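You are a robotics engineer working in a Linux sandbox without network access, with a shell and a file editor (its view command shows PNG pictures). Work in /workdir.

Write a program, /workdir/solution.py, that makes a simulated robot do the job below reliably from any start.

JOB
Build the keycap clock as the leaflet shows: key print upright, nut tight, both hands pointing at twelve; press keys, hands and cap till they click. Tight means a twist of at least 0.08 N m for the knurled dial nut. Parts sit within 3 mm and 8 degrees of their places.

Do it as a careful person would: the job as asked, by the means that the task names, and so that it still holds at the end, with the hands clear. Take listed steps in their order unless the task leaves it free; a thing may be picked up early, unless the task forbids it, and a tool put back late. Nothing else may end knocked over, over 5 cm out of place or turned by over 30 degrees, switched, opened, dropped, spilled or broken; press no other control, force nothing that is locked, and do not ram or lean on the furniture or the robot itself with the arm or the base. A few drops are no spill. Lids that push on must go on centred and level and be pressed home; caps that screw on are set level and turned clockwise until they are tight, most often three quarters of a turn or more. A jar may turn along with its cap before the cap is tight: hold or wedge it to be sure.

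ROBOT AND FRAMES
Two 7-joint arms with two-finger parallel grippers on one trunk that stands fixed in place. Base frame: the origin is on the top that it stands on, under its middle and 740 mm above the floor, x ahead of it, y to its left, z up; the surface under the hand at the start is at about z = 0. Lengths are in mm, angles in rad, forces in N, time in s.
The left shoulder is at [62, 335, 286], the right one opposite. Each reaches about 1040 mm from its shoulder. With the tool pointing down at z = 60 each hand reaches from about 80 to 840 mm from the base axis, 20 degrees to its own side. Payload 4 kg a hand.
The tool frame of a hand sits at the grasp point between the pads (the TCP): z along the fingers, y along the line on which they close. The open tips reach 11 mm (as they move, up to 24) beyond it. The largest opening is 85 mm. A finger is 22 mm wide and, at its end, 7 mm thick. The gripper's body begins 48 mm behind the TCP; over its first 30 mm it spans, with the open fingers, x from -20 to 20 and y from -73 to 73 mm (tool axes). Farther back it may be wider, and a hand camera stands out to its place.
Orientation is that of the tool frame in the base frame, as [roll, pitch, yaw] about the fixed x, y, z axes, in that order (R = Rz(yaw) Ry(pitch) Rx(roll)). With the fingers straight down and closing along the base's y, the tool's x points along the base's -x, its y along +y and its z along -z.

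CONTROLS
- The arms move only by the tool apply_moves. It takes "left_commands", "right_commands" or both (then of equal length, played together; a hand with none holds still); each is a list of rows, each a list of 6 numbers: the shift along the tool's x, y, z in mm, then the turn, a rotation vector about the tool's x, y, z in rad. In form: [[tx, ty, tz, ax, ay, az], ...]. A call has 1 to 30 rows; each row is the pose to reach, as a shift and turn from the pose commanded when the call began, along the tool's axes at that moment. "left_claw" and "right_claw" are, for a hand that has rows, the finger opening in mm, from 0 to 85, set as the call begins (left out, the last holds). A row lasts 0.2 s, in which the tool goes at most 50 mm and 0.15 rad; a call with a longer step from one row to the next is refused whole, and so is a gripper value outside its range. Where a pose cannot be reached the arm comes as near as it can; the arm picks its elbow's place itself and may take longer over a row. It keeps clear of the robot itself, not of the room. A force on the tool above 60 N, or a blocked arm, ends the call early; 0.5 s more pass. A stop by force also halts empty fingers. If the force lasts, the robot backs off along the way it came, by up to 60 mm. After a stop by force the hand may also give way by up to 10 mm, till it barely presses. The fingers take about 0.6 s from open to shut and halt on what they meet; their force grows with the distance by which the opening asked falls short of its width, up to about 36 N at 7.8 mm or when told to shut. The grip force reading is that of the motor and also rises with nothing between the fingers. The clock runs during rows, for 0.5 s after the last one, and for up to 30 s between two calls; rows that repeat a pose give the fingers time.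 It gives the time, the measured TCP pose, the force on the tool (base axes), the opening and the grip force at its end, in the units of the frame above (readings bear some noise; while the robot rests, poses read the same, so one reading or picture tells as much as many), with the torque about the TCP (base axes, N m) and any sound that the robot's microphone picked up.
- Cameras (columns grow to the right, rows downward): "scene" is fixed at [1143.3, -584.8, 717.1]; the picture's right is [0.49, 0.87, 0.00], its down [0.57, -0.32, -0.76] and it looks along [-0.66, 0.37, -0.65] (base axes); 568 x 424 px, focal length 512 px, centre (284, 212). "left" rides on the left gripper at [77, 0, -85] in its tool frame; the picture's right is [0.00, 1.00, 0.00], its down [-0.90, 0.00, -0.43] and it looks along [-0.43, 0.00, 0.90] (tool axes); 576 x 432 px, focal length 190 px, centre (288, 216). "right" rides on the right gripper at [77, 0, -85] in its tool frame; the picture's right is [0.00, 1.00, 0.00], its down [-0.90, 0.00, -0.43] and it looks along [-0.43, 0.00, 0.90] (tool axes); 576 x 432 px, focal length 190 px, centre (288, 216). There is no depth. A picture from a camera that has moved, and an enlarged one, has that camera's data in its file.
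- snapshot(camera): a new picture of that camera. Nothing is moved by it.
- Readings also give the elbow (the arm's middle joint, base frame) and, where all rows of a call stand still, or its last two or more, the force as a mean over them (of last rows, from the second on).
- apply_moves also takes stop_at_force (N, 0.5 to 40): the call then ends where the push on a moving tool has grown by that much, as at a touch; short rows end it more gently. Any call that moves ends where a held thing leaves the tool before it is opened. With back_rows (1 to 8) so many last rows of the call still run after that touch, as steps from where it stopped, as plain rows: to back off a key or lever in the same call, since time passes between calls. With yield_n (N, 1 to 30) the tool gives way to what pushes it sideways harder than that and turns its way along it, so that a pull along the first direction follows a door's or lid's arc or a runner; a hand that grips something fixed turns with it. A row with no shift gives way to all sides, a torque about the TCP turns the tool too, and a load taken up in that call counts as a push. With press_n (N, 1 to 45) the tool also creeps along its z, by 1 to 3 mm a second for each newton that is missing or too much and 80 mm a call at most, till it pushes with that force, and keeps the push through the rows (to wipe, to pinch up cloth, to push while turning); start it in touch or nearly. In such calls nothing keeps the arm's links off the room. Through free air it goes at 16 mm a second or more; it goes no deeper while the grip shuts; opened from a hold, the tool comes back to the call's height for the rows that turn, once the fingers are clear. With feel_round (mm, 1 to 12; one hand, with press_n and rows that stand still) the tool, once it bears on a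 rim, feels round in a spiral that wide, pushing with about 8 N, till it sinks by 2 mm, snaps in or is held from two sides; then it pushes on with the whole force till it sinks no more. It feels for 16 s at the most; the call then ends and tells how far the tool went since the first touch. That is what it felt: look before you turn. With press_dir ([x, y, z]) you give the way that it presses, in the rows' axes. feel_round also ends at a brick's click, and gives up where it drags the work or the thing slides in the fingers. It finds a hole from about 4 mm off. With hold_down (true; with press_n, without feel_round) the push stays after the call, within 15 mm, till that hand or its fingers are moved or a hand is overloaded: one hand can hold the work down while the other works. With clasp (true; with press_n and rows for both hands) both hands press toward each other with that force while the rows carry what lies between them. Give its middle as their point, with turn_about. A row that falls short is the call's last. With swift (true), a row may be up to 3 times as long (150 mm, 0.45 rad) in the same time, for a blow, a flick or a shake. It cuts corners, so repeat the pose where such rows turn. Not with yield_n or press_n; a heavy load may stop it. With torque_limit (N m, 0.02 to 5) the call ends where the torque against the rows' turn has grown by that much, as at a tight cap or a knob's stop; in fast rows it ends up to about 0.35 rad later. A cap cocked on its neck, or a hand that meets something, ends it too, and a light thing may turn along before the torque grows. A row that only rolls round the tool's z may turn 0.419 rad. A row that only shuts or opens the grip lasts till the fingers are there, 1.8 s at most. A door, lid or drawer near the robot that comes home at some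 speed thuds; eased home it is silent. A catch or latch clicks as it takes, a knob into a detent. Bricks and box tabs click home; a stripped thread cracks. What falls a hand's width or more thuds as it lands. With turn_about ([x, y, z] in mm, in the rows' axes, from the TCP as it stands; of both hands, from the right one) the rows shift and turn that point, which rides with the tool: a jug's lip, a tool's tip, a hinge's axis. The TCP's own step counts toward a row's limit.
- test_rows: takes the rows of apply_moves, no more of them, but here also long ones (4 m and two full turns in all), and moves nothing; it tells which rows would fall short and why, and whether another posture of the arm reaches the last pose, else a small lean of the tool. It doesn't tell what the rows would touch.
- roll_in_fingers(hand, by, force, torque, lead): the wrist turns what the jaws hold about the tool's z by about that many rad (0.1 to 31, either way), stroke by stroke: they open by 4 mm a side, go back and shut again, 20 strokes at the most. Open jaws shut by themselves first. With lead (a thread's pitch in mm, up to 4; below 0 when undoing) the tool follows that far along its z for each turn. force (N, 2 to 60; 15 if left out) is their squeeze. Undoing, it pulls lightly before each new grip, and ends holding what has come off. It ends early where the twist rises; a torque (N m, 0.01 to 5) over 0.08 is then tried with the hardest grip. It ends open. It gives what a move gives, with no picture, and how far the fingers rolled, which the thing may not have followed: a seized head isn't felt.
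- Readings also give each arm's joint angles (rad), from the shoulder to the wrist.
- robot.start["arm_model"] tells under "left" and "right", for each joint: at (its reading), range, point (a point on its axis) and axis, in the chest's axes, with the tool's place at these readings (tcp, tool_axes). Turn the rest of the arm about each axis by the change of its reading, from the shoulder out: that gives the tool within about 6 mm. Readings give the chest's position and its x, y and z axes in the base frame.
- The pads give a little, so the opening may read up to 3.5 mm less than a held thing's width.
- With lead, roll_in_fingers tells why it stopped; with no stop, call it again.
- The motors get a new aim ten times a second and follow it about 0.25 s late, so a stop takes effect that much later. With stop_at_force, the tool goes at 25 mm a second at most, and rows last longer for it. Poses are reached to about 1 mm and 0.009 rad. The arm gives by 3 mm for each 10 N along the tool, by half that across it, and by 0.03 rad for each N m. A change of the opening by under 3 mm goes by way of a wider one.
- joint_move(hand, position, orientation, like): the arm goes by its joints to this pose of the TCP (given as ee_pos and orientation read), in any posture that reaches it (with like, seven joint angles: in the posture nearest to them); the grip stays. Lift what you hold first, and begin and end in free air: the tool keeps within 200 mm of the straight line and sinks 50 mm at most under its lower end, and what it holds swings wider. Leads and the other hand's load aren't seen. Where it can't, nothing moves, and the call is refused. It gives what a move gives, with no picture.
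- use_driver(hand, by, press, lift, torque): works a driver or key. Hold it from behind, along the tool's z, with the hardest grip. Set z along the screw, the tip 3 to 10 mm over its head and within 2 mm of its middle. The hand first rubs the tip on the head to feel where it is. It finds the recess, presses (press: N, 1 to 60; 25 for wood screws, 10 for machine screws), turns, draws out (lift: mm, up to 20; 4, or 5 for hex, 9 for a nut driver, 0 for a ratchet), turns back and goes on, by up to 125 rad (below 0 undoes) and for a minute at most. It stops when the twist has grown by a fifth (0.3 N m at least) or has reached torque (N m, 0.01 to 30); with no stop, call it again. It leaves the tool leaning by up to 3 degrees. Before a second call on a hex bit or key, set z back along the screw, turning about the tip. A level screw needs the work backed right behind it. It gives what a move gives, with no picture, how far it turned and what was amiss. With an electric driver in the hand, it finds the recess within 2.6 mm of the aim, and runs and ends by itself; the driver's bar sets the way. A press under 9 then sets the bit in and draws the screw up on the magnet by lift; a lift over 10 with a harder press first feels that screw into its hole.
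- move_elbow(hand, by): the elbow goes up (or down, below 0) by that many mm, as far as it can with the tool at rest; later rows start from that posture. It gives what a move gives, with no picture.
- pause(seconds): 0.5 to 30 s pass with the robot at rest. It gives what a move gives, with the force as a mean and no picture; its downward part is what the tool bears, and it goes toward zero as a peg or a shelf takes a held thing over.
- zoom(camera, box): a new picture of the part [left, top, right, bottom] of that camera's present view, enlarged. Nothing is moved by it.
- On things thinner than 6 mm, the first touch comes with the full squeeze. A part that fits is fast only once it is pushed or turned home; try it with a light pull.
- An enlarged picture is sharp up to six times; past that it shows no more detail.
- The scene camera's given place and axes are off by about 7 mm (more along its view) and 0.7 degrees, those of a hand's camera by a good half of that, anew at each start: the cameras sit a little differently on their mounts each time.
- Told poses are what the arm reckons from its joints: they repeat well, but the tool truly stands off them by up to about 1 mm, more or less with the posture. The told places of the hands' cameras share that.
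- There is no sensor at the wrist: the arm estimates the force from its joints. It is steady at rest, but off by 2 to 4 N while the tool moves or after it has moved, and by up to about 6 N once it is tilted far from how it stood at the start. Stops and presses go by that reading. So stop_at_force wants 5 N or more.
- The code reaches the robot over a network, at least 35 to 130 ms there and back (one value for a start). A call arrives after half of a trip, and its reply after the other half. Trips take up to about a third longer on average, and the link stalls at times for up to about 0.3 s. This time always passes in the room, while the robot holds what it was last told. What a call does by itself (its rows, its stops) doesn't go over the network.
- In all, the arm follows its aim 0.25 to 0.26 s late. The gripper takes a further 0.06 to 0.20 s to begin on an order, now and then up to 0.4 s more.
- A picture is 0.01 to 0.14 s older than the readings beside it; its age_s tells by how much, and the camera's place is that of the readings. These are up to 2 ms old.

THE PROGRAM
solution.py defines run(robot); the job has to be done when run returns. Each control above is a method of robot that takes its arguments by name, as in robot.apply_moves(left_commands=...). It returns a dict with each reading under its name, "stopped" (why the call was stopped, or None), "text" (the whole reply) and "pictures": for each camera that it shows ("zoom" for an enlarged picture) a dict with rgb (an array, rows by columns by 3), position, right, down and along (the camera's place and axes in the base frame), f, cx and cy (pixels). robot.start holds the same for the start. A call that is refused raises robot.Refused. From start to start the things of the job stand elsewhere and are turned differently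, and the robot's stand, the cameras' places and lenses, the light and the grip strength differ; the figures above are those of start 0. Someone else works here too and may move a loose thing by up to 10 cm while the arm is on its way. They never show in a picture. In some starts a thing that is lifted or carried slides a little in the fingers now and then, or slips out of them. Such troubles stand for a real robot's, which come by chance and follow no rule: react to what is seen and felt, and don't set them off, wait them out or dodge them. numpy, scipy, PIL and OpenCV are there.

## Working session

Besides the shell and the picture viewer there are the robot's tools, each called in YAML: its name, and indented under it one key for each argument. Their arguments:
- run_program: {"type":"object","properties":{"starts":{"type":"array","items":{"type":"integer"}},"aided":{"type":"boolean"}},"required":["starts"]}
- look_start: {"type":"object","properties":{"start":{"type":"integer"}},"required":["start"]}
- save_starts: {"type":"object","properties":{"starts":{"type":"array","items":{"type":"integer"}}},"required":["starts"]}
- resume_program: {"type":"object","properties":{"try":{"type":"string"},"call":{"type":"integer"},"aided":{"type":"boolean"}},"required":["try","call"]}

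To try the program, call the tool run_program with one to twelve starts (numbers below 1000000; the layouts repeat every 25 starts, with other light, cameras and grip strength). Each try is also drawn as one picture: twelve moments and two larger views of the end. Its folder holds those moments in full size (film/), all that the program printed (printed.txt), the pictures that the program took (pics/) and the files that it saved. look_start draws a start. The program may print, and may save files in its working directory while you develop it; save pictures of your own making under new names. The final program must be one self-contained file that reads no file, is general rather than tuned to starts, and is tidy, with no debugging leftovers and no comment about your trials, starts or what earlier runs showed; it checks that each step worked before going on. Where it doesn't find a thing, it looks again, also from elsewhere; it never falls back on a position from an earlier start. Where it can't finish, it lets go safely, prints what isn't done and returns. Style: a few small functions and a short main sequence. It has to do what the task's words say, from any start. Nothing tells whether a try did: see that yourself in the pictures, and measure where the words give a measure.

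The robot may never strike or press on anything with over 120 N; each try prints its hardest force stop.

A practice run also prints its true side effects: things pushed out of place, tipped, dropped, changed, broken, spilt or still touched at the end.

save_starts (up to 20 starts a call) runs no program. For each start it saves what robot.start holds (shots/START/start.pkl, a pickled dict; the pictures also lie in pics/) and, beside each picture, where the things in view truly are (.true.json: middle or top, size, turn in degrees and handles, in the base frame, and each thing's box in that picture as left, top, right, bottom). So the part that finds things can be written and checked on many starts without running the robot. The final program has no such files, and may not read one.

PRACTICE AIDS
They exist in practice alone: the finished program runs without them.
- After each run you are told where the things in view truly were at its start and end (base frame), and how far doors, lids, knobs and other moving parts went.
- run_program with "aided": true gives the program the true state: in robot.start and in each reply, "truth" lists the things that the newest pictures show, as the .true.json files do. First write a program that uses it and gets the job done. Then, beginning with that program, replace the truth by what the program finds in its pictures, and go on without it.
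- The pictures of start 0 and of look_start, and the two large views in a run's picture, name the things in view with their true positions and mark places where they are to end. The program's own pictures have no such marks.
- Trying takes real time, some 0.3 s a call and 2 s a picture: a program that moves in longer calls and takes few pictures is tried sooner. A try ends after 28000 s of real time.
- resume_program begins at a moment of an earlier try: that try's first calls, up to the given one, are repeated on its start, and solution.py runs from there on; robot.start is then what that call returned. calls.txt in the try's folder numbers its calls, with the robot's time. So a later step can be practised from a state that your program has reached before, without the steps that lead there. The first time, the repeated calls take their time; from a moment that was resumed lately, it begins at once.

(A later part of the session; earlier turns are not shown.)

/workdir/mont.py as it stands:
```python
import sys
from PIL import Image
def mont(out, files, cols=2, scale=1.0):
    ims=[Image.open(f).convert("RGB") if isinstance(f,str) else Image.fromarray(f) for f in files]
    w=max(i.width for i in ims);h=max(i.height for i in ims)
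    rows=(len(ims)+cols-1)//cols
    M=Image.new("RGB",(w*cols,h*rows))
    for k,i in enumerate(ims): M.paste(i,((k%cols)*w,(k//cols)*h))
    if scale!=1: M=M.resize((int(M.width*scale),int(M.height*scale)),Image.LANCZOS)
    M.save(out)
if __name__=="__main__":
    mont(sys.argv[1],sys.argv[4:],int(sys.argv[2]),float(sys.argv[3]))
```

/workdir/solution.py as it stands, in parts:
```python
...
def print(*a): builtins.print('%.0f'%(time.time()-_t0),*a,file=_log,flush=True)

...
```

```bash
cd /workdir && mkdir -p src && cat > src/00_head.py <<'EOF'
"""Builds the keycap clock with the right arm, guided by its hand camera.

Lengths are in mm, angles in rad. A pose is a 4 x 4 matrix in the base frame. The frame of a part
sits under its middle, with z up and y toward twelve o'clock.
"""
from dataclasses import dataclass
from itertools import product

import cv2
import numpy as np
from numpy.linalg import inv, norm
from scipy import ndimage
from scipy.optimize import least_squares, linear_sum_assignment
from scipy.spatial import ConvexHull
from scipy.spatial.transform import Rotation


class Setback(Exception):
    """A step did not work this time."""


EOF
cat > src/10_geom.py <<'EOF'
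# ---------------------------------------------------------------- geometry

def shift(x=0.0, y=0.0, z=0.0):
    pose = np.eye(4)
    pose[:3, 3] = x, y, z
    return pose


def turn(x=0.0, y=0.0, z=0.0):
    pose = np.eye(4)
    pose[:3, :3] = cv2.Rodrigues(np.array([x, y, z], float))[0]
    return pose


def step(row):
    """The pose for six numbers: a shift and a rotation vector."""
    return shift(*row[:3]) @ turn(*row[3:])


def as_row(pose):
    return np.r_[pose[:3, 3], Rotation.from_matrix(pose[:3, :3]).as_rotvec()]


def moved(pose, points):
    return points @ pose[:3, :3].T + pose[:3, 3]


def heading(vector):
    return np.arctan2(vector[1], vector[0])


def pointing_down(position, yaw):
    return shift(*position) @ turn(z=yaw) @ turn(x=np.pi)


def ring(radius, z=0.0, count=32):
    angles = np.arange(count) * 2 * np.pi / count
    return np.c_[radius * np.cos(angles), radius * np.sin(angles), np.full(count, z)]


def square(half, z):
    return np.array([[x, y, z] for x, y in product((-half, half), repeat=2)])


EOF
cat > src/50_arm.py <<'EOF'
# ---------------------------------------------------------------- the arm

SHOULDER = np.array([60.0, -330.0, 285.8])
UPPER_ARM, FOREARM, WRIST_TO_TCP = 420.8, 314.3, 309.5
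TIP = 24.3  # how far the nearly shut fingers reach beyond the TCP


def posture(tool):
    """Joint angles for a tool pose, with the elbow straight up."""
    wrist = tool[:3, 3] - WRIST_TO_TCP * tool[:3, 2] - SHOULDER
    reach = np.clip(norm(wrist), UPPER_ARM - FOREARM + 1, UPPER_ARM + FOREARM - 0.1)
    elbow = np.arccos((reach**2 - UPPER_ARM**2 - FOREARM**2) / (2 * UPPER_ARM * FOREARM))
    lift = np.arccos(wrist[2] / norm(wrist)) - np.arcsin(FOREARM * np.sin(elbow) / reach)
    rest = (turn(z=heading(wrist)) @ turn(y=lift + elbow)).T @ tool
    return np.array([heading(wrist), lift, 0.0, elbow, -heading(rest[:, 2]),
                     np.arccos(np.clip(rest[2, 2], -1, 1)), heading(rest[2])])


def reachable(tool):
    joints = posture(tool)
    return (0.3 < joints[3] < 2.42 and abs(joints[4]) < 2.6
            and 0.2 < joints[5] < 1.95 and abs(joints[6]) < 2.85)


def path(start, goal):
    """Poses along a straight line, turning the way that keeps the joints off their ends."""
    first, last = posture(start), posture(goal)
    count = int(max(norm(goal[:3, 3] - start[:3, 3]) / 40, abs(last - first).max() / 0.14)) + 1
    while True:
        poses = []
        for share in np.linspace(0, 1, count + 1):
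            q = first + share * (last - first)
            poses.append(shift(*(start + share * (goal - start))[:3, 3]) @ turn(z=q[0])
                         @ turn(y=q[1] + q[3]) @ turn(z=-q[4]) @ turn(y=q[5]) @ turn(z=np.pi - q[6]))
        if all(norm(as_row(inv(a) @ b)[3:]) < 0.145 for a, b in zip(poses, poses[1:])):
            return poses[1:]
        count += 1


class Arm:
    """The right arm with its gripper and camera."""

    def __init__(self, robot):
        self.robot, self.reply = robot, robot.start
        self.aim = self.tool
        first = robot.start["pictures"]["right"]
        self.wide = View(first)
        self.mount = inv(self.tool) @ self.wide.pose
        self.mount_error = np.eye(4)

    @property
    def tool(self):
        rotation = Rotation.from_euler("xyz", self.reply["right_orientation"])
        return step(np.r_[self.reply["right_ee_pos"], rotation.as_rotvec()])

    @property
    def width(self):
        return self.reply["right_width"]

    def play(self, poses, claw=None, **options):
        """One call of apply_moves through poses of the base frame."""
        if claw is not None:
            options["right_claw"] = float(claw)
        rows = [as_row(inv(self.aim) @ pose).tolist() for pose in poses]
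        self.reply = self.robot.apply_moves(right_commands=rows, **options)
        miss = as_row(inv(poses[-1]) @ self.tool)
        arrived = not self.reply["stopped"] and "press_n" not in options and norm(miss[:3]) < 2
        self.aim = poses[-1] @ step(miss * (0.3 if arrived and norm(miss[3:]) < 0.02 else 1))

    def move(self, goal, claw=None, **options):
        poses = path(self.aim, goal) + [goal]
        for first in range(0, len(poses), 20):
            self.play(poses[first:first + 20], claw, **options)
            if self.reply["stopped"]:
                raise Setback("the arm met something on its way")
        miss = as_row(inv(goal) @ self.tool)
        if norm(miss[:3]) > 4 or norm(miss[3:]) > 0.05:
            raise Setback("the arm fell short of its goal")

    def rise(self, height):
        self.move(shift(z=max(0, height - self.aim[2, 3])) @ self.aim)

    def straighten(self, goal):
        """Goes by the joints to a pose in free air, with the elbow up."""
        orientation = Rotation.from_matrix(goal[:3, :3]).as_euler("xyz")
        self.reply = self.robot.joint_move(hand="right", position=goal[:3, 3].tolist(),
                                           orientation=orientation.tolist(), like=posture(goal).tolist())
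        self.aim = goal

    def grip(self, claw):
        self.play([self.aim], claw)

    def look(self, point, zoom):
        """An enlarged picture around a point."""
        size = np.array(self.wide.rgb.shape[1::-1])
        half = size / (2 * zoom)
        seen = moved(self.wide.pose @ inv(self.tool @ self.mount @ self.mount_error), np.asarray(point))
        middle = np.clip(self.wide.project(seen), half, size - half)
        box = np.r_[middle - half, middle + half].round().astype(int).tolist()
        return View(self.robot.zoom(camera="right", box=box)["pictures"]["zoom"], self.mount_error)


EOF
cat > src/30_view.py <<'EOF'
# ---------------------------------------------------------------- pictures

class View:
    """A picture with the pose and lens of its camera."""

    def __init__(self, picture, mount_error=np.eye(4)):
        told = shift(*picture["position"])
        axes = np.array([picture["right"], picture["down"], picture["along"]]).T
        told[:3, :3] = Rotation.from_matrix(axes).as_matrix()
        self.pose = told @ mount_error
        self.rgb = np.asarray(picture["rgb"], np.uint8)
        self.focal, self.centre = picture["f"], np.array([picture["cx"], picture["cy"]])

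    def project(self, points):
        local = (points - self.pose[:3, 3]) @ self.pose[:3, :3]
        return local[..., :2] / np.maximum(local[..., 2:], 1) * self.focal + self.centre

EOF
cat > dev/collect.py <<'EOF'

import pickle,time
def run(robot):
    out=[];log=open("log.txt","w");t0=time.time()
    try:
        s=robot.start
        up=[[0,0,-25*i,0,0,0] for i in range(1,5)]
        d=250-s["left_ee_pos"][1]
        robot.apply_moves(left_commands=up+[[0,d*i/8,-100,0,0,0] for i in range(1,9)])
        arm=Arm(robot)
        arm.straighten(pointing_down([520,-175,380],-np.pi/2))
        for x in (230,520,810): out.append(("survey",None,vars(arm.look([x,-200,15],2))))
        for t in s["truth"][1:]:
            c=np.array(t["centre"]);v=(c-SHOULDER)[:2]
            p=SHOULDER[:2]+v/norm(v)*np.clip(norm(v),330,690);yaw=heading(v)-np.pi/2
            for dx in (-70,20):
                arm.move(pointing_down([*p,110],yaw)@shift(dx))
                out.append(("close",t,vars(arm.look(c+np.random.randn(3)*[4,4,0],4))))
                print("%.0f"%(time.time()-t0),arm.reply["t"],np.round(as_row(inv(pointing_down([*p,110],yaw)@shift(dx))@arm.tool),3),np.round(posture(arm.tool)-arm.reply["right_joint angles"],2),file=log)
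    finally: pickle.dump(out,open("out.pkl","wb"))
EOF
cat src/*.py dev/collect.py > solution.py
```

```text
(no output)
```

run_program:
  starts: [2,3,6,8,11,4]
  aided: true

```text
start 2: the program ran to its end; ended at 72 s after 65 calls; force stops 0; side effects: none; picture: runs/011_start2/film.png
truly, at the start (base frame, mm): round clock dial middle [520.0, -140.0, 38.0], turned 0.0 degrees; function keycap middle [709.0, -131.0, 16.0], turned -176.0 degrees; function keycap middle [299.0, -276.0, 16.0], turned -6.0 degrees; function keycap middle [767.0, -239.0, 16.0], turned 112.0 degrees; function keycap middle [209.0, -178.0, 16.0], turned -72.0 degrees; function keycap middle [364.0, -314.0, 16.0], turned -36.0 degrees; function keycap middle [750.0, -128.0, 16.0], turned 179.0 degrees; function keycap middle [272.0, -194.0, 16.0], turned -5.0 degrees; function keycap middle [818.0, -167.0, 16.0], turned -84.0 degrees; function keycap middle [677.0, -288.0, 16.0], turned 151.0 degrees; function keycap middle [358.0, -134.0, 16.0], turned 77.0 degrees; function keycap middle [730.0, -235.0, 16.0], turned -54.0 degrees; function keycap middle [261.0, -362.0, 7.0], turned -140.0 degrees; knurled dial nut middle [321.0, -53.0, 14.0], turned -25.0 degrees; hour hand middle [263.0, -61.0, 13.0], turned -64.0 degrees; minute hand middle [732.0, -52.0, 13.0], turned -32.0 degrees
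truly, at the end (base frame, mm): round clock dial middle [520.0, -140.0, 38.0], turned 0.0 degrees; function keycap middle [709.0, -131.0, 16.0], turned -176.0 degrees; function keycap middle [299.0, -276.0, 16.0], turned -6.0 degrees; function keycap middle [767.0, -239.0, 16.0], turned 112.0 degrees; function keycap middle [209.0, -178.0, 16.0], turned -72.0 degrees; function keycap middle [364.0, -314.0, 16.0], turned -36.0 degrees; function keycap middle [750.0, -128.0, 16.0], turned 179.0 degrees; function keycap middle [272.0, -194.0, 16.0], turned -5.0 degrees; function keycap middle [818.0, -167.0, 16.0], turned -84.0 degrees; function keycap middle [677.0, -288.0, 16.0], turned 151.0 degrees; function keycap middle [358.0, -134.0, 16.0], turned 77.0 degrees; function keycap middle [730.0, -235.0, 16.0], turned -54.0 degrees; function keycap middle [261.0, -362.0, 7.0], turned -140.0 degrees; knurled dial nut middle [321.0, -53.0, 14.0], turned -25.0 degrees; hour hand middle [263.0, -61.0, 13.0], turned -64.0 degrees; minute hand middle [732.0, -52.0, 13.0], turned -32.0 degrees

start 3: the program ran to its end; ended at 76 s after 65 calls; force stops 0; side effects: none; picture: runs/011_start3/film.png
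truly, at the start (base frame, mm): round clock dial middle [530.0, -141.0, 38.0], turned 2.0 degrees; function keycap middle [703.0, -195.0, 16.0], turned 33.0 degrees; function keycap middle [298.0, -326.0, 16.0], turned -70.0 degrees; function keycap middle [824.0, -329.0, 10.0], turned -88.0 degrees; function keycap middle [203.0, -234.0, 16.0], turned 3.0 degrees; function keycap middle [368.0, -356.0, 8.0], turned -152.0 degrees; function keycap middle [772.0, -213.0, 16.0], turned 144.0 degrees; function keycap middle [257.0, -198.0, 16.0], turned 118.0 degrees; function keycap middle [875.0, -195.0, 16.0], turned -150.0 degrees; function keycap middle [759.0, -352.0, 7.0], turned -47.0 degrees; function keycap middle [393.0, -177.0, 16.0], turned 142.0 degrees; function keycap middle [755.0, -252.0, 16.0], turned 4.0 degrees; function keycap middle [227.0, -268.0, 16.0], turned -8.0 degrees; knurled dial nut middle [389.0, -96.0, 14.0], turned 156.0 degrees; hour hand middle [292.0, -66.0, 13.0], turned 121.0 degrees; minute hand middle [747.0, -81.0, 13.0], turned -28.0 degrees
truly, at the end (base frame, mm): round clock dial middle [530.0, -141.0, 38.0], turned 2.0 degrees; function keycap middle [703.0, -195.0, 16.0], turned 33.0 degrees; function keycap middle [298.0, -326.0, 16.0], turned -70.0 degrees; function keycap middle [824.0, -329.0, 10.0], turned -88.0 degrees; function keycap middle [203.0, -234.0, 16.0], turned 3.0 degrees; function keycap middle [368.0, -356.0, 8.0], turned -152.0 degrees; function keycap middle [772.0, -213.0, 16.0], turned 144.0 degrees; function keycap middle [257.0, -198.0, 16.0], turned 118.0 degrees; function keycap middle [875.0, -195.0, 16.0], turned -150.0 degrees; function keycap middle [759.0, -352.0, 7.0], turned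 -47.0 degrees; function keycap middle [393.0, -177.0, 16.0], turned 142.0 degrees; function keycap middle [755.0, -252.0, 16.0], turned 4.0 degrees; function keycap middle [227.0, -268.0, 16.0], turned -8.0 degrees; knurled dial nut middle [389.0, -96.0, 14.0], turned 156.0 degrees; hour hand middle [292.0, -66.0, 13.0], turned 121.0 degrees; minute hand middle [747.0, -81.0, 13.0], turned -28.0 degrees

start 6: the program ran to its end; ended at 73 s after 65 calls; force stops 0; side effects: none; picture: runs/011_start6/film.png
truly, at the start (base frame, mm): round clock dial middle [527.0, -131.0, 38.0], turned -174.0 degrees; function keycap middle [664.0, -194.0, 16.0], turned 5.0 degrees; function keycap middle [276.0, -229.0, 16.0], turned -85.0 degrees; function keycap middle [807.0, -228.0, 16.0], turned 83.0 degrees; function keycap middle [248.0, -169.0, 16.0], turned 14.0 degrees; function keycap middle [357.0, -247.0, 16.0], turned -22.0 degrees; function keycap middle [760.0, -209.0, 16.0], turned 126.0 degrees; function keycap middle [318.0, -190.0, 16.0], turned -108.0 degrees; function keycap middle [798.0, -184.0, 16.0], turned 26.0 degrees; function keycap middle [668.0, -344.0, 7.0], turned 91.0 degrees; function keycap middle [368.0, -170.0, 16.0], turned -10.0 degrees; function keycap middle [757.0, -325.0, 12.0], turned -39.0 degrees; function keycap middle [224.0, -341.0, 7.0], turned -90.0 degrees; knurled dial nut middle [370.0, -121.0, 14.0], turned -175.0 degrees; hour hand middle [279.0, -71.0, 13.0], turned -1.0 degrees; minute hand middle [711.0, -143.0, 13.0], turned -75.0 degrees
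truly, at the end (base frame, mm): round clock dial middle [527.0, -131.0, 38.0], turned -174.0 degrees; function keycap middle [664.0, -194.0, 16.0], turned 5.0 degrees; function keycap middle [276.0, -229.0, 16.0], turned -85.0 degrees; function keycap middle [807.0, -228.0, 16.0], turned 83.0 degrees; function keycap middle [248.0, -169.0, 16.0], turned 14.0 degrees; function keycap middle [357.0, -247.0, 16.0], turned -22.0 degrees; function keycap middle [760.0, -209.0, 16.0], turned 126.0 degrees; function keycap middle [318.0, -190.0, 16.0], turned -108.0 degrees; function keycap middle [798.0, -184.0, 16.0], turned 26.0 degrees; function keycap middle [668.0, -344.0, 7.0], turned 91.0 degrees; function keycap middle [368.0, -170.0, 16.0], turned -10.0 degrees; function keycap middle [757.0, -325.0, 12.0], turned -39.0 degrees; function keycap middle [224.0, -341.0, 7.0], turned -90.0 degrees; knurled dial nut middle [370.0, -121.0, 14.0], turned -175.0 degrees; hour hand middle [279.0, -71.0, 13.0], turned -1.0 degrees; minute hand middle [711.0, -143.0, 13.0], turned -75.0 degrees

start 8: the program ran to its end; ended at 77 s after 65 calls; force stops 0; side effects: none; picture: runs/011_start8/film.png
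truly, at the start (base frame, mm): round clock dial middle [520.0, -140.0, 38.0], turned 0.0 degrees; function keycap middle [703.0, -216.0, 16.0], turned -129.0 degrees; function keycap middle [290.0, -319.0, 16.0], turned 8.0 degrees; function keycap middle [826.0, -287.0, 16.0], turned 37.0 degrees; function keycap middle [233.0, -247.0, 16.0], turned 151.0 degrees; function keycap middle [327.0, -307.0, 16.0], turned 165.0 degrees; function keycap middle [740.0, -190.0, 16.0], turned 8.0 degrees; function keycap middle [270.0, -231.0, 16.0], turned -54.0 degrees; function keycap middle [856.0, -231.0, 16.0], turned -77.0 degrees; function keycap middle [679.0, -350.0, 8.0], turned 116.0 degrees; function keycap middle [384.0, -210.0, 16.0], turned -71.0 degrees; function keycap middle [750.0, -268.0, 16.0], turned 146.0 degrees; function keycap middle [222.0, -329.0, 16.0], turned -129.0 degrees; knurled dial nut middle [352.0, -135.0, 14.0], turned -58.0 degrees; hour hand middle [244.0, -117.0, 13.0], turned -100.0 degrees; minute hand middle [750.0, -129.0, 13.0], turned -8.0 degrees
truly, at the end (base frame, mm): round clock dial middle [520.0, -140.0, 38.0], turned 0.0 degrees; function keycap middle [703.0, -216.0, 16.0], turned -129.0 degrees; function keycap middle [290.0, -319.0, 16.0], turned 8.0 degrees; function keycap middle [826.0, -287.0, 16.0], turned 37.0 degrees; function keycap middle [233.0, -247.0, 16.0], turned 151.0 degrees; function keycap middle [327.0, -307.0, 16.0], turned 165.0 degrees; function keycap middle [740.0, -190.0, 16.0], turned 8.0 degrees; function keycap middle [270.0, -231.0, 16.0], turned -54.0 degrees; function keycap middle [856.0, -231.0, 16.0], turned -77.0 degrees; function keycap middle [679.0, -350.0, 8.0], turned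 116.0 degrees; function keycap middle [384.0, -210.0, 16.0], turned -71.0 degrees; function keycap middle [750.0, -268.0, 16.0], turned 146.0 degrees; function keycap middle [222.0, -329.0, 16.0], turned -129.0 degrees; knurled dial nut middle [352.0, -135.0, 14.0], turned -58.0 degrees; hour hand middle [244.0, -117.0, 13.0], turned -100.0 degrees; minute hand middle [750.0, -129.0, 13.0], turned -8.0 degrees

start 11: the program ran to its end; ended at 72 s after 65 calls; force stops 0; side effects: none; picture: runs/011_start11/film.png
truly, at the start (base frame, mm): round clock dial middle [525.0, -138.0, 38.0], turned -1.0 degrees; function keycap middle [704.0, -205.0, 16.0], turned 79.0 degrees; function keycap middle [300.0, -337.0, 8.0], turned -164.0 degrees; function keycap middle [829.0, -276.0, 16.0], turned 158.0 degrees; function keycap middle [269.0, -217.0, 16.0], turned -155.0 degrees; function keycap middle [389.0, -315.0, 16.0], turned 10.0 degrees; function keycap middle [738.0, -133.0, 16.0], turned -52.0 degrees; function keycap middle [305.0, -184.0, 16.0], turned 2.0 degrees; function keycap middle [864.0, -193.0, 16.0], turned -176.0 degrees; function keycap middle [663.0, -275.0, 16.0], turned -82.0 degrees; function keycap middle [352.0, -197.0, 16.0], turned -109.0 degrees; function keycap middle [744.0, -261.0, 16.0], turned 1.0 degrees; function keycap middle [189.0, -346.0, 7.0], turned -21.0 degrees; knurled dial nut middle [356.0, -95.0, 14.0], turned -1.0 degrees; hour hand middle [219.0, -98.0, 13.0], turned 92.0 degrees; minute hand middle [741.0, -77.0, 13.0], turned -116.0 degrees
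truly, at the end (base frame, mm): round clock dial middle [525.0, -138.0, 38.0], turned -1.0 degrees; function keycap middle [704.0, -205.0, 16.0], turned 79.0 degrees; function keycap middle [300.0, -337.0, 8.0], turned -164.0 degrees; function keycap middle [829.0, -276.0, 16.0], turned 158.0 degrees; function keycap middle [269.0, -217.0, 16.0], turned -155.0 degrees; function keycap middle [389.0, -315.0, 16.0], turned 10.0 degrees; function keycap middle [738.0, -133.0, 16.0], turned -52.0 degrees; function keycap middle [305.0, -184.0, 16.0], turned 2.0 degrees; function keycap middle [864.0, -193.0, 16.0], turned -176.0 degrees; function keycap middle [663.0, -275.0, 16.0], turned -82.0 degrees; function keycap middle [352.0, -197.0, 16.0], turned -109.0 degrees; function keycap middle [744.0, -261.0, 16.0], turned 1.0 degrees; function keycap middle [189.0, -346.0, 7.0], turned -21.0 degrees; knurled dial nut middle [356.0, -95.0, 14.0], turned -1.0 degrees; hour hand middle [219.0, -98.0, 13.0], turned 92.0 degrees; minute hand middle [741.0, -77.0, 13.0], turned -116.0 degrees

start 4: the program ran to its end; ended at 71 s after 65 calls; force stops 0; side effects: none; picture: runs/011_start4/film.png
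truly, at the start (base frame, mm): round clock dial middle [530.0, -139.0, 38.0], turned -1.0 degrees; function keycap middle [659.0, -220.0, 16.0], turned -133.0 degrees; function keycap middle [285.0, -234.0, 16.0], turned -36.0 degrees; function keycap middle [890.0, -250.0, 16.0], turned 59.0 degrees; function keycap middle [251.0, -151.0, 16.0], turned -75.0 degrees; function keycap middle [404.0, -236.0, 16.0], turned -88.0 degrees; function keycap middle [731.0, -153.0, 16.0], turned -29.0 degrees; function keycap middle [325.0, -125.0, 16.0], turned -14.0 degrees; function keycap middle [768.0, -145.0, 16.0], turned -40.0 degrees; function keycap middle [701.0, -327.0, 16.0], turned 14.0 degrees; function keycap middle [370.0, -214.0, 16.0], turned 159.0 degrees; function keycap middle [747.0, -314.0, 16.0], turned -178.0 degrees; function keycap middle [254.0, -273.0, 16.0], turned -72.0 degrees; knurled dial nut middle [387.0, -61.0, 14.0], turned -114.0 degrees; hour hand middle [264.0, -45.0, 13.0], turned -109.0 degrees; minute hand middle [696.0, -58.0, 13.0], turned -94.0 degrees
truly, at the end (base frame, mm): round clock dial middle [530.0, -139.0, 38.0], turned -1.0 degrees; function keycap middle [659.0, -220.0, 16.0], turned -133.0 degrees; function keycap middle [285.0, -234.0, 16.0], turned -36.0 degrees; function keycap middle [890.0, -250.0, 16.0], turned 59.0 degrees; function keycap middle [251.0, -151.0, 16.0], turned -75.0 degrees; function keycap middle [404.0, -236.0, 16.0], turned -88.0 degrees; function keycap middle [731.0, -153.0, 16.0], turned -29.0 degrees; function keycap middle [325.0, -125.0, 16.0], turned -14.0 degrees; function keycap middle [768.0, -145.0, 16.0], turned -40.0 degrees; function keycap middle [701.0, -327.0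, 16.0], turned 14.0 degrees; function keycap middle [370.0, -214.0, 16.0], turned 159.0 degrees; function keycap middle [747.0, -314.0, 16.0], turned -178.0 degrees; function keycap middle [254.0, -273.0, 16.0], turned -72.0 degrees; knurled dial nut middle [387.0, -61.0, 14.0], turned -114.0 degrees; hour hand middle [264.0, -45.0, 13.0], turned -109.0 degrees; minute hand middle [696.0, -58.0, 13.0], turned -94.0 degrees
```

```bash
cd /workdir; ls runs; ls -l --time-style=full-iso runs/01[1-6]*/out.pkl; tail -qn1 runs/01[1-6]*/log.txt; head -24 runs/011*/log.txt; python3 mont.py tmp/a.png 3 0.9 $(for d in runs/012* runs/013* runs/014*; do ls $d/pics/*zoom.png | head -3; done)
```

```text
002_start0
003_start3
004_start3
005_start0
006_start0
007_start0
008_start0
009_start0
010_start0
011_start11
011_start2
011_start3
011_start4
011_start6
011_start8
-rw-r--r-- 1 agent agent 24645797 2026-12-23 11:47:57.799247915 +0000 runs/011_start11/out.pkl
-rw-r--r-- 1 agent agent 24645797 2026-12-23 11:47:59.175247973 +0000 runs/011_start2/out.pkl
-rw-r--r-- 1 agent agent 24645797 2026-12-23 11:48:21.815248928 +0000 runs/011_start3/out.pkl
-rw-r--r-- 1 agent agent 24645797 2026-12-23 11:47:55.123247803 +0000 runs/011_start4/out.pkl
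-rw-r--r-- 1 agent agent 24645797 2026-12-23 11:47:58.191247932 +0000 runs/011_start6/out.pkl
-rw-r--r-- 1 agent agent 24645797 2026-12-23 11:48:16.483248703 +0000 runs/011_start8/out.pkl
72 71.9 [ 0.149  0.024  0.    -0.002  0.001 -0.002] [ 0.01 -0.    0.02  0.   -0.02  0.    0.01]
78 71.8 [-0.353 -0.752  0.1    0.004  0.002 -0.003] [ 0.02 -0.    0.06  0.   -0.05 -0.    0.02]
68 76.0 [-0.196 -0.581 -0.1    0.001  0.002  0.002] [-0.   -0.   -0.01  0.    0.01 -0.   -0.  ]
74 70.5 [ 0.826 -0.32   0.1    0.005 -0.002  0.001] [ 0.01 -0.    0.05  0.   -0.04 -0.    0.01]
76 73.0 [-0.961 -0.358 -0.6   -0.002  0.002 -0.001] [ 0.01 -0.    0.02 -0.   -0.01  0.    0.01]
67 76.7 [ 0.386  0.381  0.7    0.    -0.    -0.001] [ 0.   -0.    0.01  0.   -0.01 -0.    0.  ]
==> runs/011_start11/log.txt <==
10 9.2 [ 0.043 -0.132  0.1    0.002  0.002 -0.   ] [-0.01  0.   -0.02 -0.    0.02  0.   -0.01]
12 10.7 [ 0.18  -0.056  0.     0.002  0.002 -0.   ] [ 0.    0.    0.01 -0.   -0.01  0.    0.  ]
15 13.7 [ 0.055  0.199 -0.5   -0.    -0.002 -0.001] [-0.02  0.   -0.03 -0.    0.02 -0.   -0.02]
18 15.1 [ 0.301  0.468 -0.4   -0.    -0.004 -0.001] [-0.04  0.   -0.05 -0.    0.03 -0.   -0.04]
22 18.4 [ 0.082 -0.293  0.9   -0.006  0.002  0.002] [-0.01  0.   -0.06 -0.    0.06 -0.   -0.02]
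24 20.0 [ 0.595 -0.153 -0.1   -0.004 -0.     0.004] [-0.01  0.   -0.06  0.    0.06 -0.   -0.02]
27 23.4 [ 0.843  1.019  0.5    0.006  0.005 -0.002] [ 0.08 -0.    0.1   0.   -0.06 -0.    0.06]
29 24.8 [ 0.347  0.528  0.9   -0.004  0.002 -0.002] [ 0.07 -0.    0.08  0.   -0.05 -0.    0.05]
31 26.4 [ 0.181 -0.523  0.6    0.001 -0.002  0.006] [-0.04  0.   -0.06 -0.    0.03 -0.   -0.04]
33 27.9 [-0.243 -0.143  0.9   -0.001 -0.002  0.004] [-0.03  0.   -0.04 -0.    0.02  0.   -0.03]
37 31.4 [-0.951  0.208  0.2    0.002 -0.002 -0.005] [ 0.   -0.   -0.01  0.    0.01  0.   -0.01]
39 33.0 [-0.732  0.076 -0.1    0.002 -0.004 -0.005] [-0.    0.   -0.01 -0.    0.01  0.   -0.  ]
41 36.3 [-0.638  0.025  0.3    0.001  0.003 -0.002] [ 0.08 -0.    0.09  0.   -0.06 -0.    0.06]
43 37.7 [-0.206  0.25  -0.2   -0.002  0.002 -0.002] [ 0.06 -0.    0.08  0.   -0.05  0.    0.05]
47 41.0 [-0.031  0.236  0.8   -0.005 -0.001 -0.002] [-0.01  0.   -0.06 -0.    0.05 -0.   -0.02]
49 42.5 [ 0.357  0.218  0.3    0.004  0.004 -0.   ] [-0.01  0.   -0.06 -0.    0.06 -0.   -0.02]
51 44.1 [ 0.043  0.749  0.2   -0.002 -0.003  0.003] [-0.02  0.   -0.04 -0.    0.04 -0.   -0.03]
53 45.7 [-0.01  -0.085  0.2   -0.002 -0.003  0.003] [-0.02  0.   -0.05  0.    0.04 -0.   -0.03]
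55 48.6 [ 0.174  0.079  0.8    0.002 -0.001 -0.003] [ 0.05 -0.    0.06  0.   -0.03  0.    0.03]
56 50.1 [-0.139  0.272  0.2    0.    -0.002  0.003] [ 0.03 -0.    0.04  0.   -0.02  0.    0.02]
58 53.4 [ 0.218  0.298 -0.2    0.002  0.002  0.003] [-0.02  0.   -0.08 -0.    0.08 -0.   -0.03]
59 54.8 [ 0.368  0.346 -0.1    0.002  0.002  0.003] [-0.02  0.   -0.08 -0.    0.07 -0.   -0.03]
62 57.9 [ 0.161  0.088 -0.5    0.004 -0.    -0.003] [-0.07  0.   -0.09 -0.    0.06 -0.   -0.06]
63 59.4 [ 0.433 -0.025 -0.6    0.004 -0.    -0.003] [-0.08  0.   -0.11 -0.    0.07 -0.   -0.08]

==> runs/011_start2/log.txt <==
11 9.6 [-0.095  0.054  0.7   -0.002  0.    -0.004] [ 0. -0.  0.  0. -0.  0. -0.]
14 11.0 [-0.097  0.245 -0.8   -0.001  0.    -0.002] [ 0.01 -0.    0.04  0.   -0.03  0.    0.01]
17 14.1 [-0.809 -0.02   0.4    0.     0.004  0.004] [ 0.03 -0.    0.03  0.   -0.02 -0.    0.02]
20 15.5 [-0.219  0.149  0.6   -0.002 -0.     0.002] [ 0.02 -0.    0.02 -0.   -0.01  0.    0.  ]
23 18.8 [-0.956 -0.306  0.8   -0.004 -0.002 -0.005] [-0.01  0.   -0.04 -0.    0.04  0.   -0.01]
25 20.2 [ 0.182  0.535  0.    -0.002 -0.002 -0.003] [-0.01  0.   -0.04 -0.    0.04 -0.   -0.02]
28 23.9 [-0.881 -0.871  0.6    0.006  0.005  0.002] [ 0.14 -0.01  0.17  0.   -0.11 -0.    0.11]
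31 25.3 [ 0.199 -0.953  0.2    0.004  0.     0.003] [ 0.13 -0.01  0.16  0.   -0.1  -0.    0.1 ]
33 27.3 [-0.035 -0.338  0.5   -0.002 -0.003 -0.003] [-0.02  0.   -0.03 -0.    0.02 -0.   -0.03]
35 28.7 [-0.064  0.693  0.2   -0.002 -0.003  0.004] [-0.04  0.   -0.05  0.    0.04 -0.   -0.04]
40 32.0 [-0.088 -0.611  0.6    0.002  0.005  0.004] [-0.    0.   -0.02 -0.    0.02  0.   -0.01]
41 33.5 [-0.297 -0.165  1.2   -0.004 -0.004 -0.003] [-0.    0.   -0.02  0.    0.02 -0.   -0.01]
45 36.8 [-0.199 -0.054 -0.1    0.002  0.003 -0.003] [ 0.08 -0.    0.09  0.   -0.06 -0.    0.06]
47 38.2 [ 0.204 -0.038  0.5   -0.    -0.     0.003] [ 0.07 -0.    0.08  0.   -0.05  0.    0.05]
51 41.5 [ 0.158  0.201  0.5    0.003  0.003 -0.003] [-0.01  0.   -0.05  0.    0.05 -0.   -0.02]
53 42.9 [ 0.186  0.126  0.3   -0.004  0.    -0.001] [-0.01  0.   -0.05 -0.    0.05  0.   -0.02]
55 44.6 [ 0.115  0.355 -0.4    0.002 -0.002  0.002] [-0.03  0.   -0.08 -0.    0.07  0.   -0.04]
57 46.1 [ 0.307  0.581  0.3    0.001 -0.002  0.002] [-0.02  0.   -0.05 -0.    0.04 -0.   -0.03]
59 49.1 [-0.087  0.103  0.1    0.004  0.004  0.002] [ 0.07 -0.    0.09  0.   -0.06 -0.    0.06]
61 50.6 [ 0.048 -0.818  0.3    0.002 -0.001  0.001] [ 0.07 -0.    0.08  0.   -0.06 -0.    0.05]
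63 53.6 [-0.315  0.13   1.1   -0.004  0.002 -0.002] [-0.01  0.   -0.06 -0.    0.05  0.   -0.02]
64 55.0 [ 0.294  0.05   0.9   -0.004  0.002 -0.002] [-0.02  0.   -0.06 -0.    0.05  0.   -0.02]
66 58.1 [-0.828  0.235  0.3    0.     0.003  0.002] [-0.09  0.   -0.12 -0.    0.08 -0.   -0.08]
68 59.5 [-0.469 -0.177  0.4   -0.001 -0.002  0.001] [-0.07  0.   -0.09 -0.    0.06 -0.   -0.06]

==> runs/011_start3/log.txt <==
10 10.1 [-0.116  0.095  0.7   -0.004  0.    -0.001] [-0.   -0.   -0.01  0.    0.01 -0.   -0.01]
12 11.8 [ 0.359 -0.119 -0.4   -0.002  0.    -0.001] [ 0.01 -0.    0.02  0.   -0.02 -0.    0.01]
16 14.7 [0.029 0.378 0.3   0.002 0.002 0.001] [-0.01  0.   -0.01 -0.    0.01 -0.   -0.02]
18 16.3 [ 0.142  0.392  0.9    0.001  0.002 -0.001] [-0.02  0.   -0.04 -0.    0.02 -0.   -0.03]
21 19.8 [-0.597  0.107  0.1   -0.002 -0.003  0.002] [-0.02  0.   -0.07 -0.    0.06  0.   -0.02]
23 21.5 [ 0.103  0.026 -0.5    0.001 -0.003  0.002] [-0.02 -0.   -0.07  0.    0.07 -0.   -0.02]
25 25.3 [ 0.061  0.004  0.7    0.002 -0.    -0.003] [ 0.1  -0.01  0.13  0.   -0.09 -0.    0.09]
27 26.9 [ 0.615  0.212  0.4    0.002 -0.002 -0.001] [ 0.09 -0.    0.12  0.   -0.07 -0.    0.07]
28 28.9 [ 0.385 -0.114  0.2   -0.002 -0.002  0.001] [-0.05  0.   -0.07 -0.    0.05 -0.   -0.05]
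30 30.5 [ 0.457  0.511 -0.4   -0.001 -0.001 -0.   ] [-0.07  0.   -0.09 -0.    0.06 -0.   -0.07]
32 34.0 [-0.143 -0.005  0.    -0.001  0.002 -0.003] [-0.01  0.   -0.06 -0.01  0.05  0.   -0.02]
33 35.6 [-0.018  0.414 -0.3    0.002  0.002 -0.001] [-0.01  0.   -0.06 -0.    0.05  0.   -0.02]
35 39.1 [-0.423 -0.545  0.     0.002  0.002  0.001] [ 0.06 -0.    0.08  0.   -0.05 -0.    0.05]
37 40.7 [-0.091 -0.084  0.6    0.     0.     0.002] [ 0.08 -0.    0.1   0.   -0.06 -0.    0.06]
39 44.1 [-0.556 -0.209  0.7    0.002  0.     0.001] [-0.01  0.   -0.06 -0.    0.05 -0.   -0.02]
41 45.7 [-0.285  0.047  0.     0.004  0.     0.001] [-0.01  0.   -0.06  0.    0.05 -0.   -0.02]
42 47.1 [-0.542 -0.022  0.2   -0.002 -0.002  0.002] [-0.02  0.   -0.09 -0.    0.08 -0.   -0.03]
43 48.7 [ 0.286 -0.58  -0.1   -0.002 -0.002 -0.   ] [-0.02  0.   -0.09 -0.    0.08 -0.   -0.03]
46 52.2 [ 0.263  0.643  0.1   -0.001  0.003  0.003] [ 0.05 -0.    0.07  0.   -0.05 -0.    0.04]
48 53.8 [ 0.541  0.084  0.7    0.     0.002 -0.004] [ 0.04 -0.    0.06  0.   -0.04 -0.    0.04]
50 57.0 [ 0.164 -0.396  0.4   -0.002 -0.     0.002] [-0.01  0.   -0.06 -0.    0.05  0.   -0.02]
51 58.8 [-0.497 -0.231 -0.2    0.001  0.     0.002] [-0.01  0.   -0.06 -0.    0.05 -0.   -0.02]
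54 62.2 [0.905 0.661 0.    0.004 0.004 0.001] [ 0.04 -0.    0.05  0.   -0.03 -0.    0.03]
55 63.8 [0.874 0.248 0.1   0.002 0.002 0.001] [ 0.03 -0.    0.03  0.   -0.02 -0.    0.02]

==> runs/011_start4/log.txt <==
10 9.6 [-0.123 -0.168  0.3    0.002 -0.001 -0.001] [ 0.01  0.    0.02 -0.   -0.01  0.    0.01]
12 11.2 [ 0.544  0.519 -0.3   -0.004  0.    -0.   ] [ 0.01  0.    0.01 -0.   -0.01  0.    0.  ]
15 13.8 [-0.727  0.403 -0.3    0.002  0.     0.   ] [ 0.07 -0.    0.09  0.   -0.06 -0.    0.05]
17 15.4 [ 0.333  0.007  0.8   -0.001 -0.002  0.   ] [ 0.06 -0.    0.07 -0.   -0.04  0.    0.04]
21 18.7 [ 0.294 -0.171 -0.1   -0.006  0.002 -0.004] [-0.01  0.   -0.03 -0.    0.03  0.   -0.01]
22 20.1 [-0.211  0.016 -0.4    0.004 -0.002  0.003] [-0.01 -0.   -0.03  0.    0.03 -0.   -0.01]
26 23.8 [-0.398  0.476  0.8    0.004 -0.002  0.001] [ 0.15 -0.01  0.18  0.01 -0.12 -0.    0.12]
28 25.2 [ 0.698 -0.356  0.4   -0.004  0.002  0.003] [ 0.13 -0.01  0.17  0.   -0.11 -0.    0.11]
30 26.8 [ 0.151  0.299  0.1   -0.002  0.002  0.001] [ 0.02  0.    0.02  0.   -0.01 -0.    0.01]
32 28.2 [ 0.26  -0.165  0.1   -0.002  0.002 -0.   ] [ 0.03 -0.    0.03  0.   -0.02  0.    0.02]
36 31.4 [-0.955  0.393  0.1    0.001 -0.003 -0.001] [-0.01  0.   -0.03 -0.    0.03 -0.   -0.01]
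38 32.8 [-0.498 -0.256 -0.9    0.002 -0.002 -0.001] [-0.01  0.   -0.03 -0.    0.03  0.   -0.01]
42 36.1 [-0.007 -0.045  0.6    0.004 -0.    -0.003] [ 0.09 -0.01  0.12  0.   -0.08 -0.    0.07]
44 37.5 [ 0.049 -0.421  0.2    0.002 -0.002 -0.003] [ 0.11 -0.01  0.13  0.   -0.09 -0.    0.09]
48 40.8 [0.861 0.524 0.7   0.001 0.003 0.006] [-0.    0.   -0.03 -0.    0.02  0.   -0.01]
50 42.2 [ 0.93  -0.437 -0.9    0.004  0.003 -0.003] [-0.01  0.   -0.03 -0.    0.02 -0.   -0.01]
52 43.6 [ 0.098  0.173 -0.4   -0.005 -0.     0.001] [-0.02  0.   -0.07 -0.    0.06 -0.   -0.03]
54 45.2 [-0.5   -0.009 -0.7    0.004  0.003  0.001] [-0.02 -0.   -0.04  0.    0.04 -0.   -0.02]
56 48.2 [ 0.49   0.576 -0.4    0.002 -0.    -0.003] [ 0.05 -0.    0.06  0.   -0.04 -0.    0.04]
58 49.6 [-0.138  0.279  0.    -0.    -0.002 -0.002] [ 0.04 -0.    0.04  0.   -0.03 -0.    0.03]
60 52.9 [ 0.784 -0.112  0.7   -0.005 -0.     0.003] [-0.01  0.   -0.06 -0.    0.05 -0.   -0.02]
61 54.3 [ 0.908 -0.113 -0.4    0.002  0.     0.002] [-0.01  0.   -0.06 -0.    0.05  0.   -0.02]
63 57.4 [ 0.281  0.065  0.1    0.004  0.004 -0.002] [ 0.02  0.    0.02  0.   -0.01  0.    0.01]
64 58.9 [ 0.461 -0.016  0.     0.004  0.002 -0.001] [ 0.04 -0.    0.04  0.   -0.02 -0.    0.02]

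==> runs/011_start6/log.txt <==
12 9.3 [-0.144 -0.316  0.7    0.001  0.002 -0.   ] [ 0.  0.  0. -0. -0. -0. -0.]
14 10.8 [ 0.337  0.274 -0.8    0.003  0.     0.002] [ 0.02 -0.    0.03  0.   -0.03 -0.    0.01]
18 13.4 [ 0.125 -0.291 -0.7    0.002  0.002  0.005] [ 0.09 -0.    0.11  0.   -0.07 -0.    0.07]
20 14.8 [-0.067  0.527 -0.2   -0.001 -0.002 -0.002] [ 0.08 -0.    0.09  0.   -0.06 -0.    0.06]
23 18.1 [-0.162 -0.238  1.4   -0.007  0.002 -0.004] [-0.01  0.   -0.04 -0.    0.03 -0.   -0.01]
26 19.7 [-0.213  0.336  0.2    0.002 -0.002 -0.002] [-0.01 -0.   -0.04  0.    0.03 -0.   -0.01]
30 23.2 [-0.625  0.145  0.1    0.002 -0.003  0.003] [ 0.13 -0.01  0.16  0.   -0.11 -0.    0.11]
32 24.6 [ 0.041 -0.416  0.2    0.004  0.     0.001] [ 0.12 -0.01  0.14  0.   -0.09 -0.    0.09]
35 26.3 [ 0.051 -0.42   0.1    0.004 -0.    -0.003] [ 0.04 -0.    0.05  0.   -0.03 -0.    0.03]
37 27.7 [-0.332 -0.087  0.    -0.001  0.    -0.001] [ 0.03 -0.    0.03  0.   -0.02 -0.    0.01]
40 31.0 [-0.289 -0.056  0.7   -0.005 -0.     0.002] [-0.01  0.   -0.04  0.    0.04 -0.   -0.01]
42 32.6 [ 0.016  0.027  0.3   -0.003 -0.     0.002] [-0.01 -0.   -0.04  0.    0.04 -0.01 -0.02]
45 35.9 [ 0.273  0.788  0.8    0.004  0.003 -0.004] [ 0.08 -0.    0.1   0.   -0.07 -0.    0.06]
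47 37.3 [ 0.551  0.057  0.2    0.004 -0.    -0.002] [ 0.07 -0.    0.08  0.   -0.05 -0.    0.05]
50 40.7 [ 0.253 -0.361  1.4   -0.006  0.    -0.   ] [-0.01  0.   -0.04 -0.    0.03 -0.   -0.01]
52 42.9 [ 0.566  0.176 -1.    -0.004  0.002 -0.   ] [-0.01  0.   -0.04  0.    0.04 -0.   -0.01]
54 44.7 [ 0.186  0.207 -0.2    0.002  0.     0.003] [-0.03  0.   -0.08 -0.    0.07  0.   -0.04]
56 46.9 [0.306 0.033 1.    0.002 0.001 0.001] [-0.02  0.   -0.05 -0.    0.05 -0.   -0.03]
58 49.9 [-0.271  0.345  0.2    0.003  0.     0.001] [ 0.07 -0.    0.09  0.   -0.06 -0.    0.06]
59 51.3 [ 0.626 -0.441  0.5    0.002 -0.002  0.002] [ 0.06 -0.    0.07  0.   -0.05  0.    0.05]
62 54.6 [-0.153  0.179  0.2   -0.004  0.002 -0.002] [-0.01  0.   -0.06 -0.    0.06 -0.   -0.02]
63 56.0 [ 0.048  0.326 -0.1   -0.004  0.002 -0.002] [-0.01  0.   -0.06 -0.    0.06  0.   -0.02]
65 59.5 [-0.823  0.301  1.2    0.004  0.     0.003] [-0.06  0.   -0.08 -0.    0.05 -0.   -0.05]
66 61.0 [ 0.055 -0.082  0.2    0.004  0.     0.003] [-0.04  0.   -0.06 -0.    0.04 -0.   -0.04]

==> runs/011_start8/log.txt <==
10 10.9 [-0.088  0.066  0.2    0.     0.     0.003] [-0.01  0.   -0.02  0.    0.02 -0.   -0.01]
12 12.7 [ 0.171  0.225  0.1   -0.002 -0.     0.003] [ 0.  0.  0. -0. -0.  0.  0.]
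14 15.6 [ 0.69  -0.088 -0.3    0.002  0.004 -0.   ] [-0.01  0.   -0.01 -0.    0.01 -0.   -0.01]
16 17.2 [ 0.697 -0.188  0.4   -0.     0.    -0.001] [-0.02  0.   -0.03 -0.    0.02 -0.   -0.03]
20 20.6 [-0.419 -0.332  0.5   -0.002 -0.002  0.001] [-0.01  0.   -0.06  0.    0.05 -0.   -0.02]
22 22.4 [ 0.102  0.042  0.    -0.002 -0.002  0.001] [-0.01  0.   -0.06 -0.    0.05 -0.   -0.02]
25 25.8 [ 0.222  0.827 -0.4   -0.    -0.     0.003] [ 0.08 -0.    0.1   0.   -0.07  0.    0.07]
27 27.4 [ 0.558  0.024  0.2    0.    -0.002 -0.004] [ 0.07 -0.    0.09  0.   -0.06 -0.    0.06]
28 29.0 [ 0.347  0.205  0.6    0.001 -0.002  0.   ] [-0.01  0.   -0.02  0.    0.01 -0.   -0.02]
30 30.5 [ 0.005 -0.101 -0.6    0.001 -0.002 -0.002] [-0.03  0.   -0.04 -0.    0.03 -0.   -0.03]
32 34.0 [-0.941  0.122  0.6    0.002  0.001  0.002] [-0.01  0.   -0.05 -0.    0.04  0.   -0.02]
33 35.5 [ 0.353  0.03  -0.4    0.004  0.     0.002] [-0.01  0.   -0.05  0.    0.04 -0.   -0.02]
36 39.0 [ 1.003e+00  3.000e-01 -5.000e-01  2.000e-03  3.000e-03 -1.000e-03] [ 0.05 -0.    0.06  0.   -0.04 -0.    0.04]
37 40.7 [ 0.511  0.154  0.1    0.001  0.002 -0.001] [ 0.04 -0.    0.04  0.   -0.02 -0.    0.02]
39 44.2 [-0.321 -0.458  1.    -0.006  0.    -0.003] [-0.01  0.   -0.07 -0.01  0.07  0.   -0.02]
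42 45.9 [ 0.436 -0.154  0.2   -0.004 -0.002 -0.003] [-0.02  0.   -0.07 -0.    0.06 -0.   -0.02]
43 47.7 [-0.528  0.278 -0.5    0.002 -0.002 -0.001] [-0.03  0.   -0.07 -0.    0.06 -0.   -0.04]
44 49.3 [-0.114 -0.743  0.3    0.001 -0.002 -0.001] [-0.03  0.   -0.07 -0.    0.06 -0.   -0.04]
47 52.4 [-0.168 -0.288  0.8   -0.004  0.002  0.007] [ 0.03 -0.    0.04  0.   -0.02 -0.    0.02]
48 54.0 [-0.481 -0.875  0.1   -0.004  0.002 -0.005] [ 0.02  0.    0.02 -0.   -0.01 -0.    0.01]
50 57.4 [ 0.39  -0.199 -0.2    0.002  0.004  0.001] [-0.01  0.   -0.06 -0.    0.05  0.   -0.02]
52 59.0 [-0.015  0.522 -0.2    0.004 -0.002 -0.001] [-0.01 -0.   -0.05  0.    0.05 -0.   -0.02]
54 62.4 [-0.665  0.058  0.2    0.004  0.002 -0.004] [-0.05  0.   -0.07 -0.    0.04 -0.   -0.05]
56 64.0 [ 0.239 -0.181 -0.2    0.004 -0.    -0.003] [-0.04  0.   -0.05 -0.    0.03 -0.   -0.04]ls: cannot access 'runs/012*/pics/*zoom.png': No such file or directory
ls: cannot access 'runs/013*/pics/*zoom.png': No such file or directory
ls: cannot access 'runs/014*/pics/*zoom.png': No such file or directory
Traceback (most recent call last):
  File "/workdir/mont.py", line 12, in <module>
    mont(sys.argv[1],sys.argv[4:],int(sys.argv[2]),float(sys.argv[3]))
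    ~~~~^^^^^^^^^^^^^^^^^^^^^^^^^^^^^^^^^^^^^^^^^^^^^^^^^^^^^^^^^^^^^^
  File "/workdir/mont.py", line 5, in mont
    w=max(i.width for i in ims);h=max(i.height for i in ims)
ValueError: max() iterable argument is empty
```

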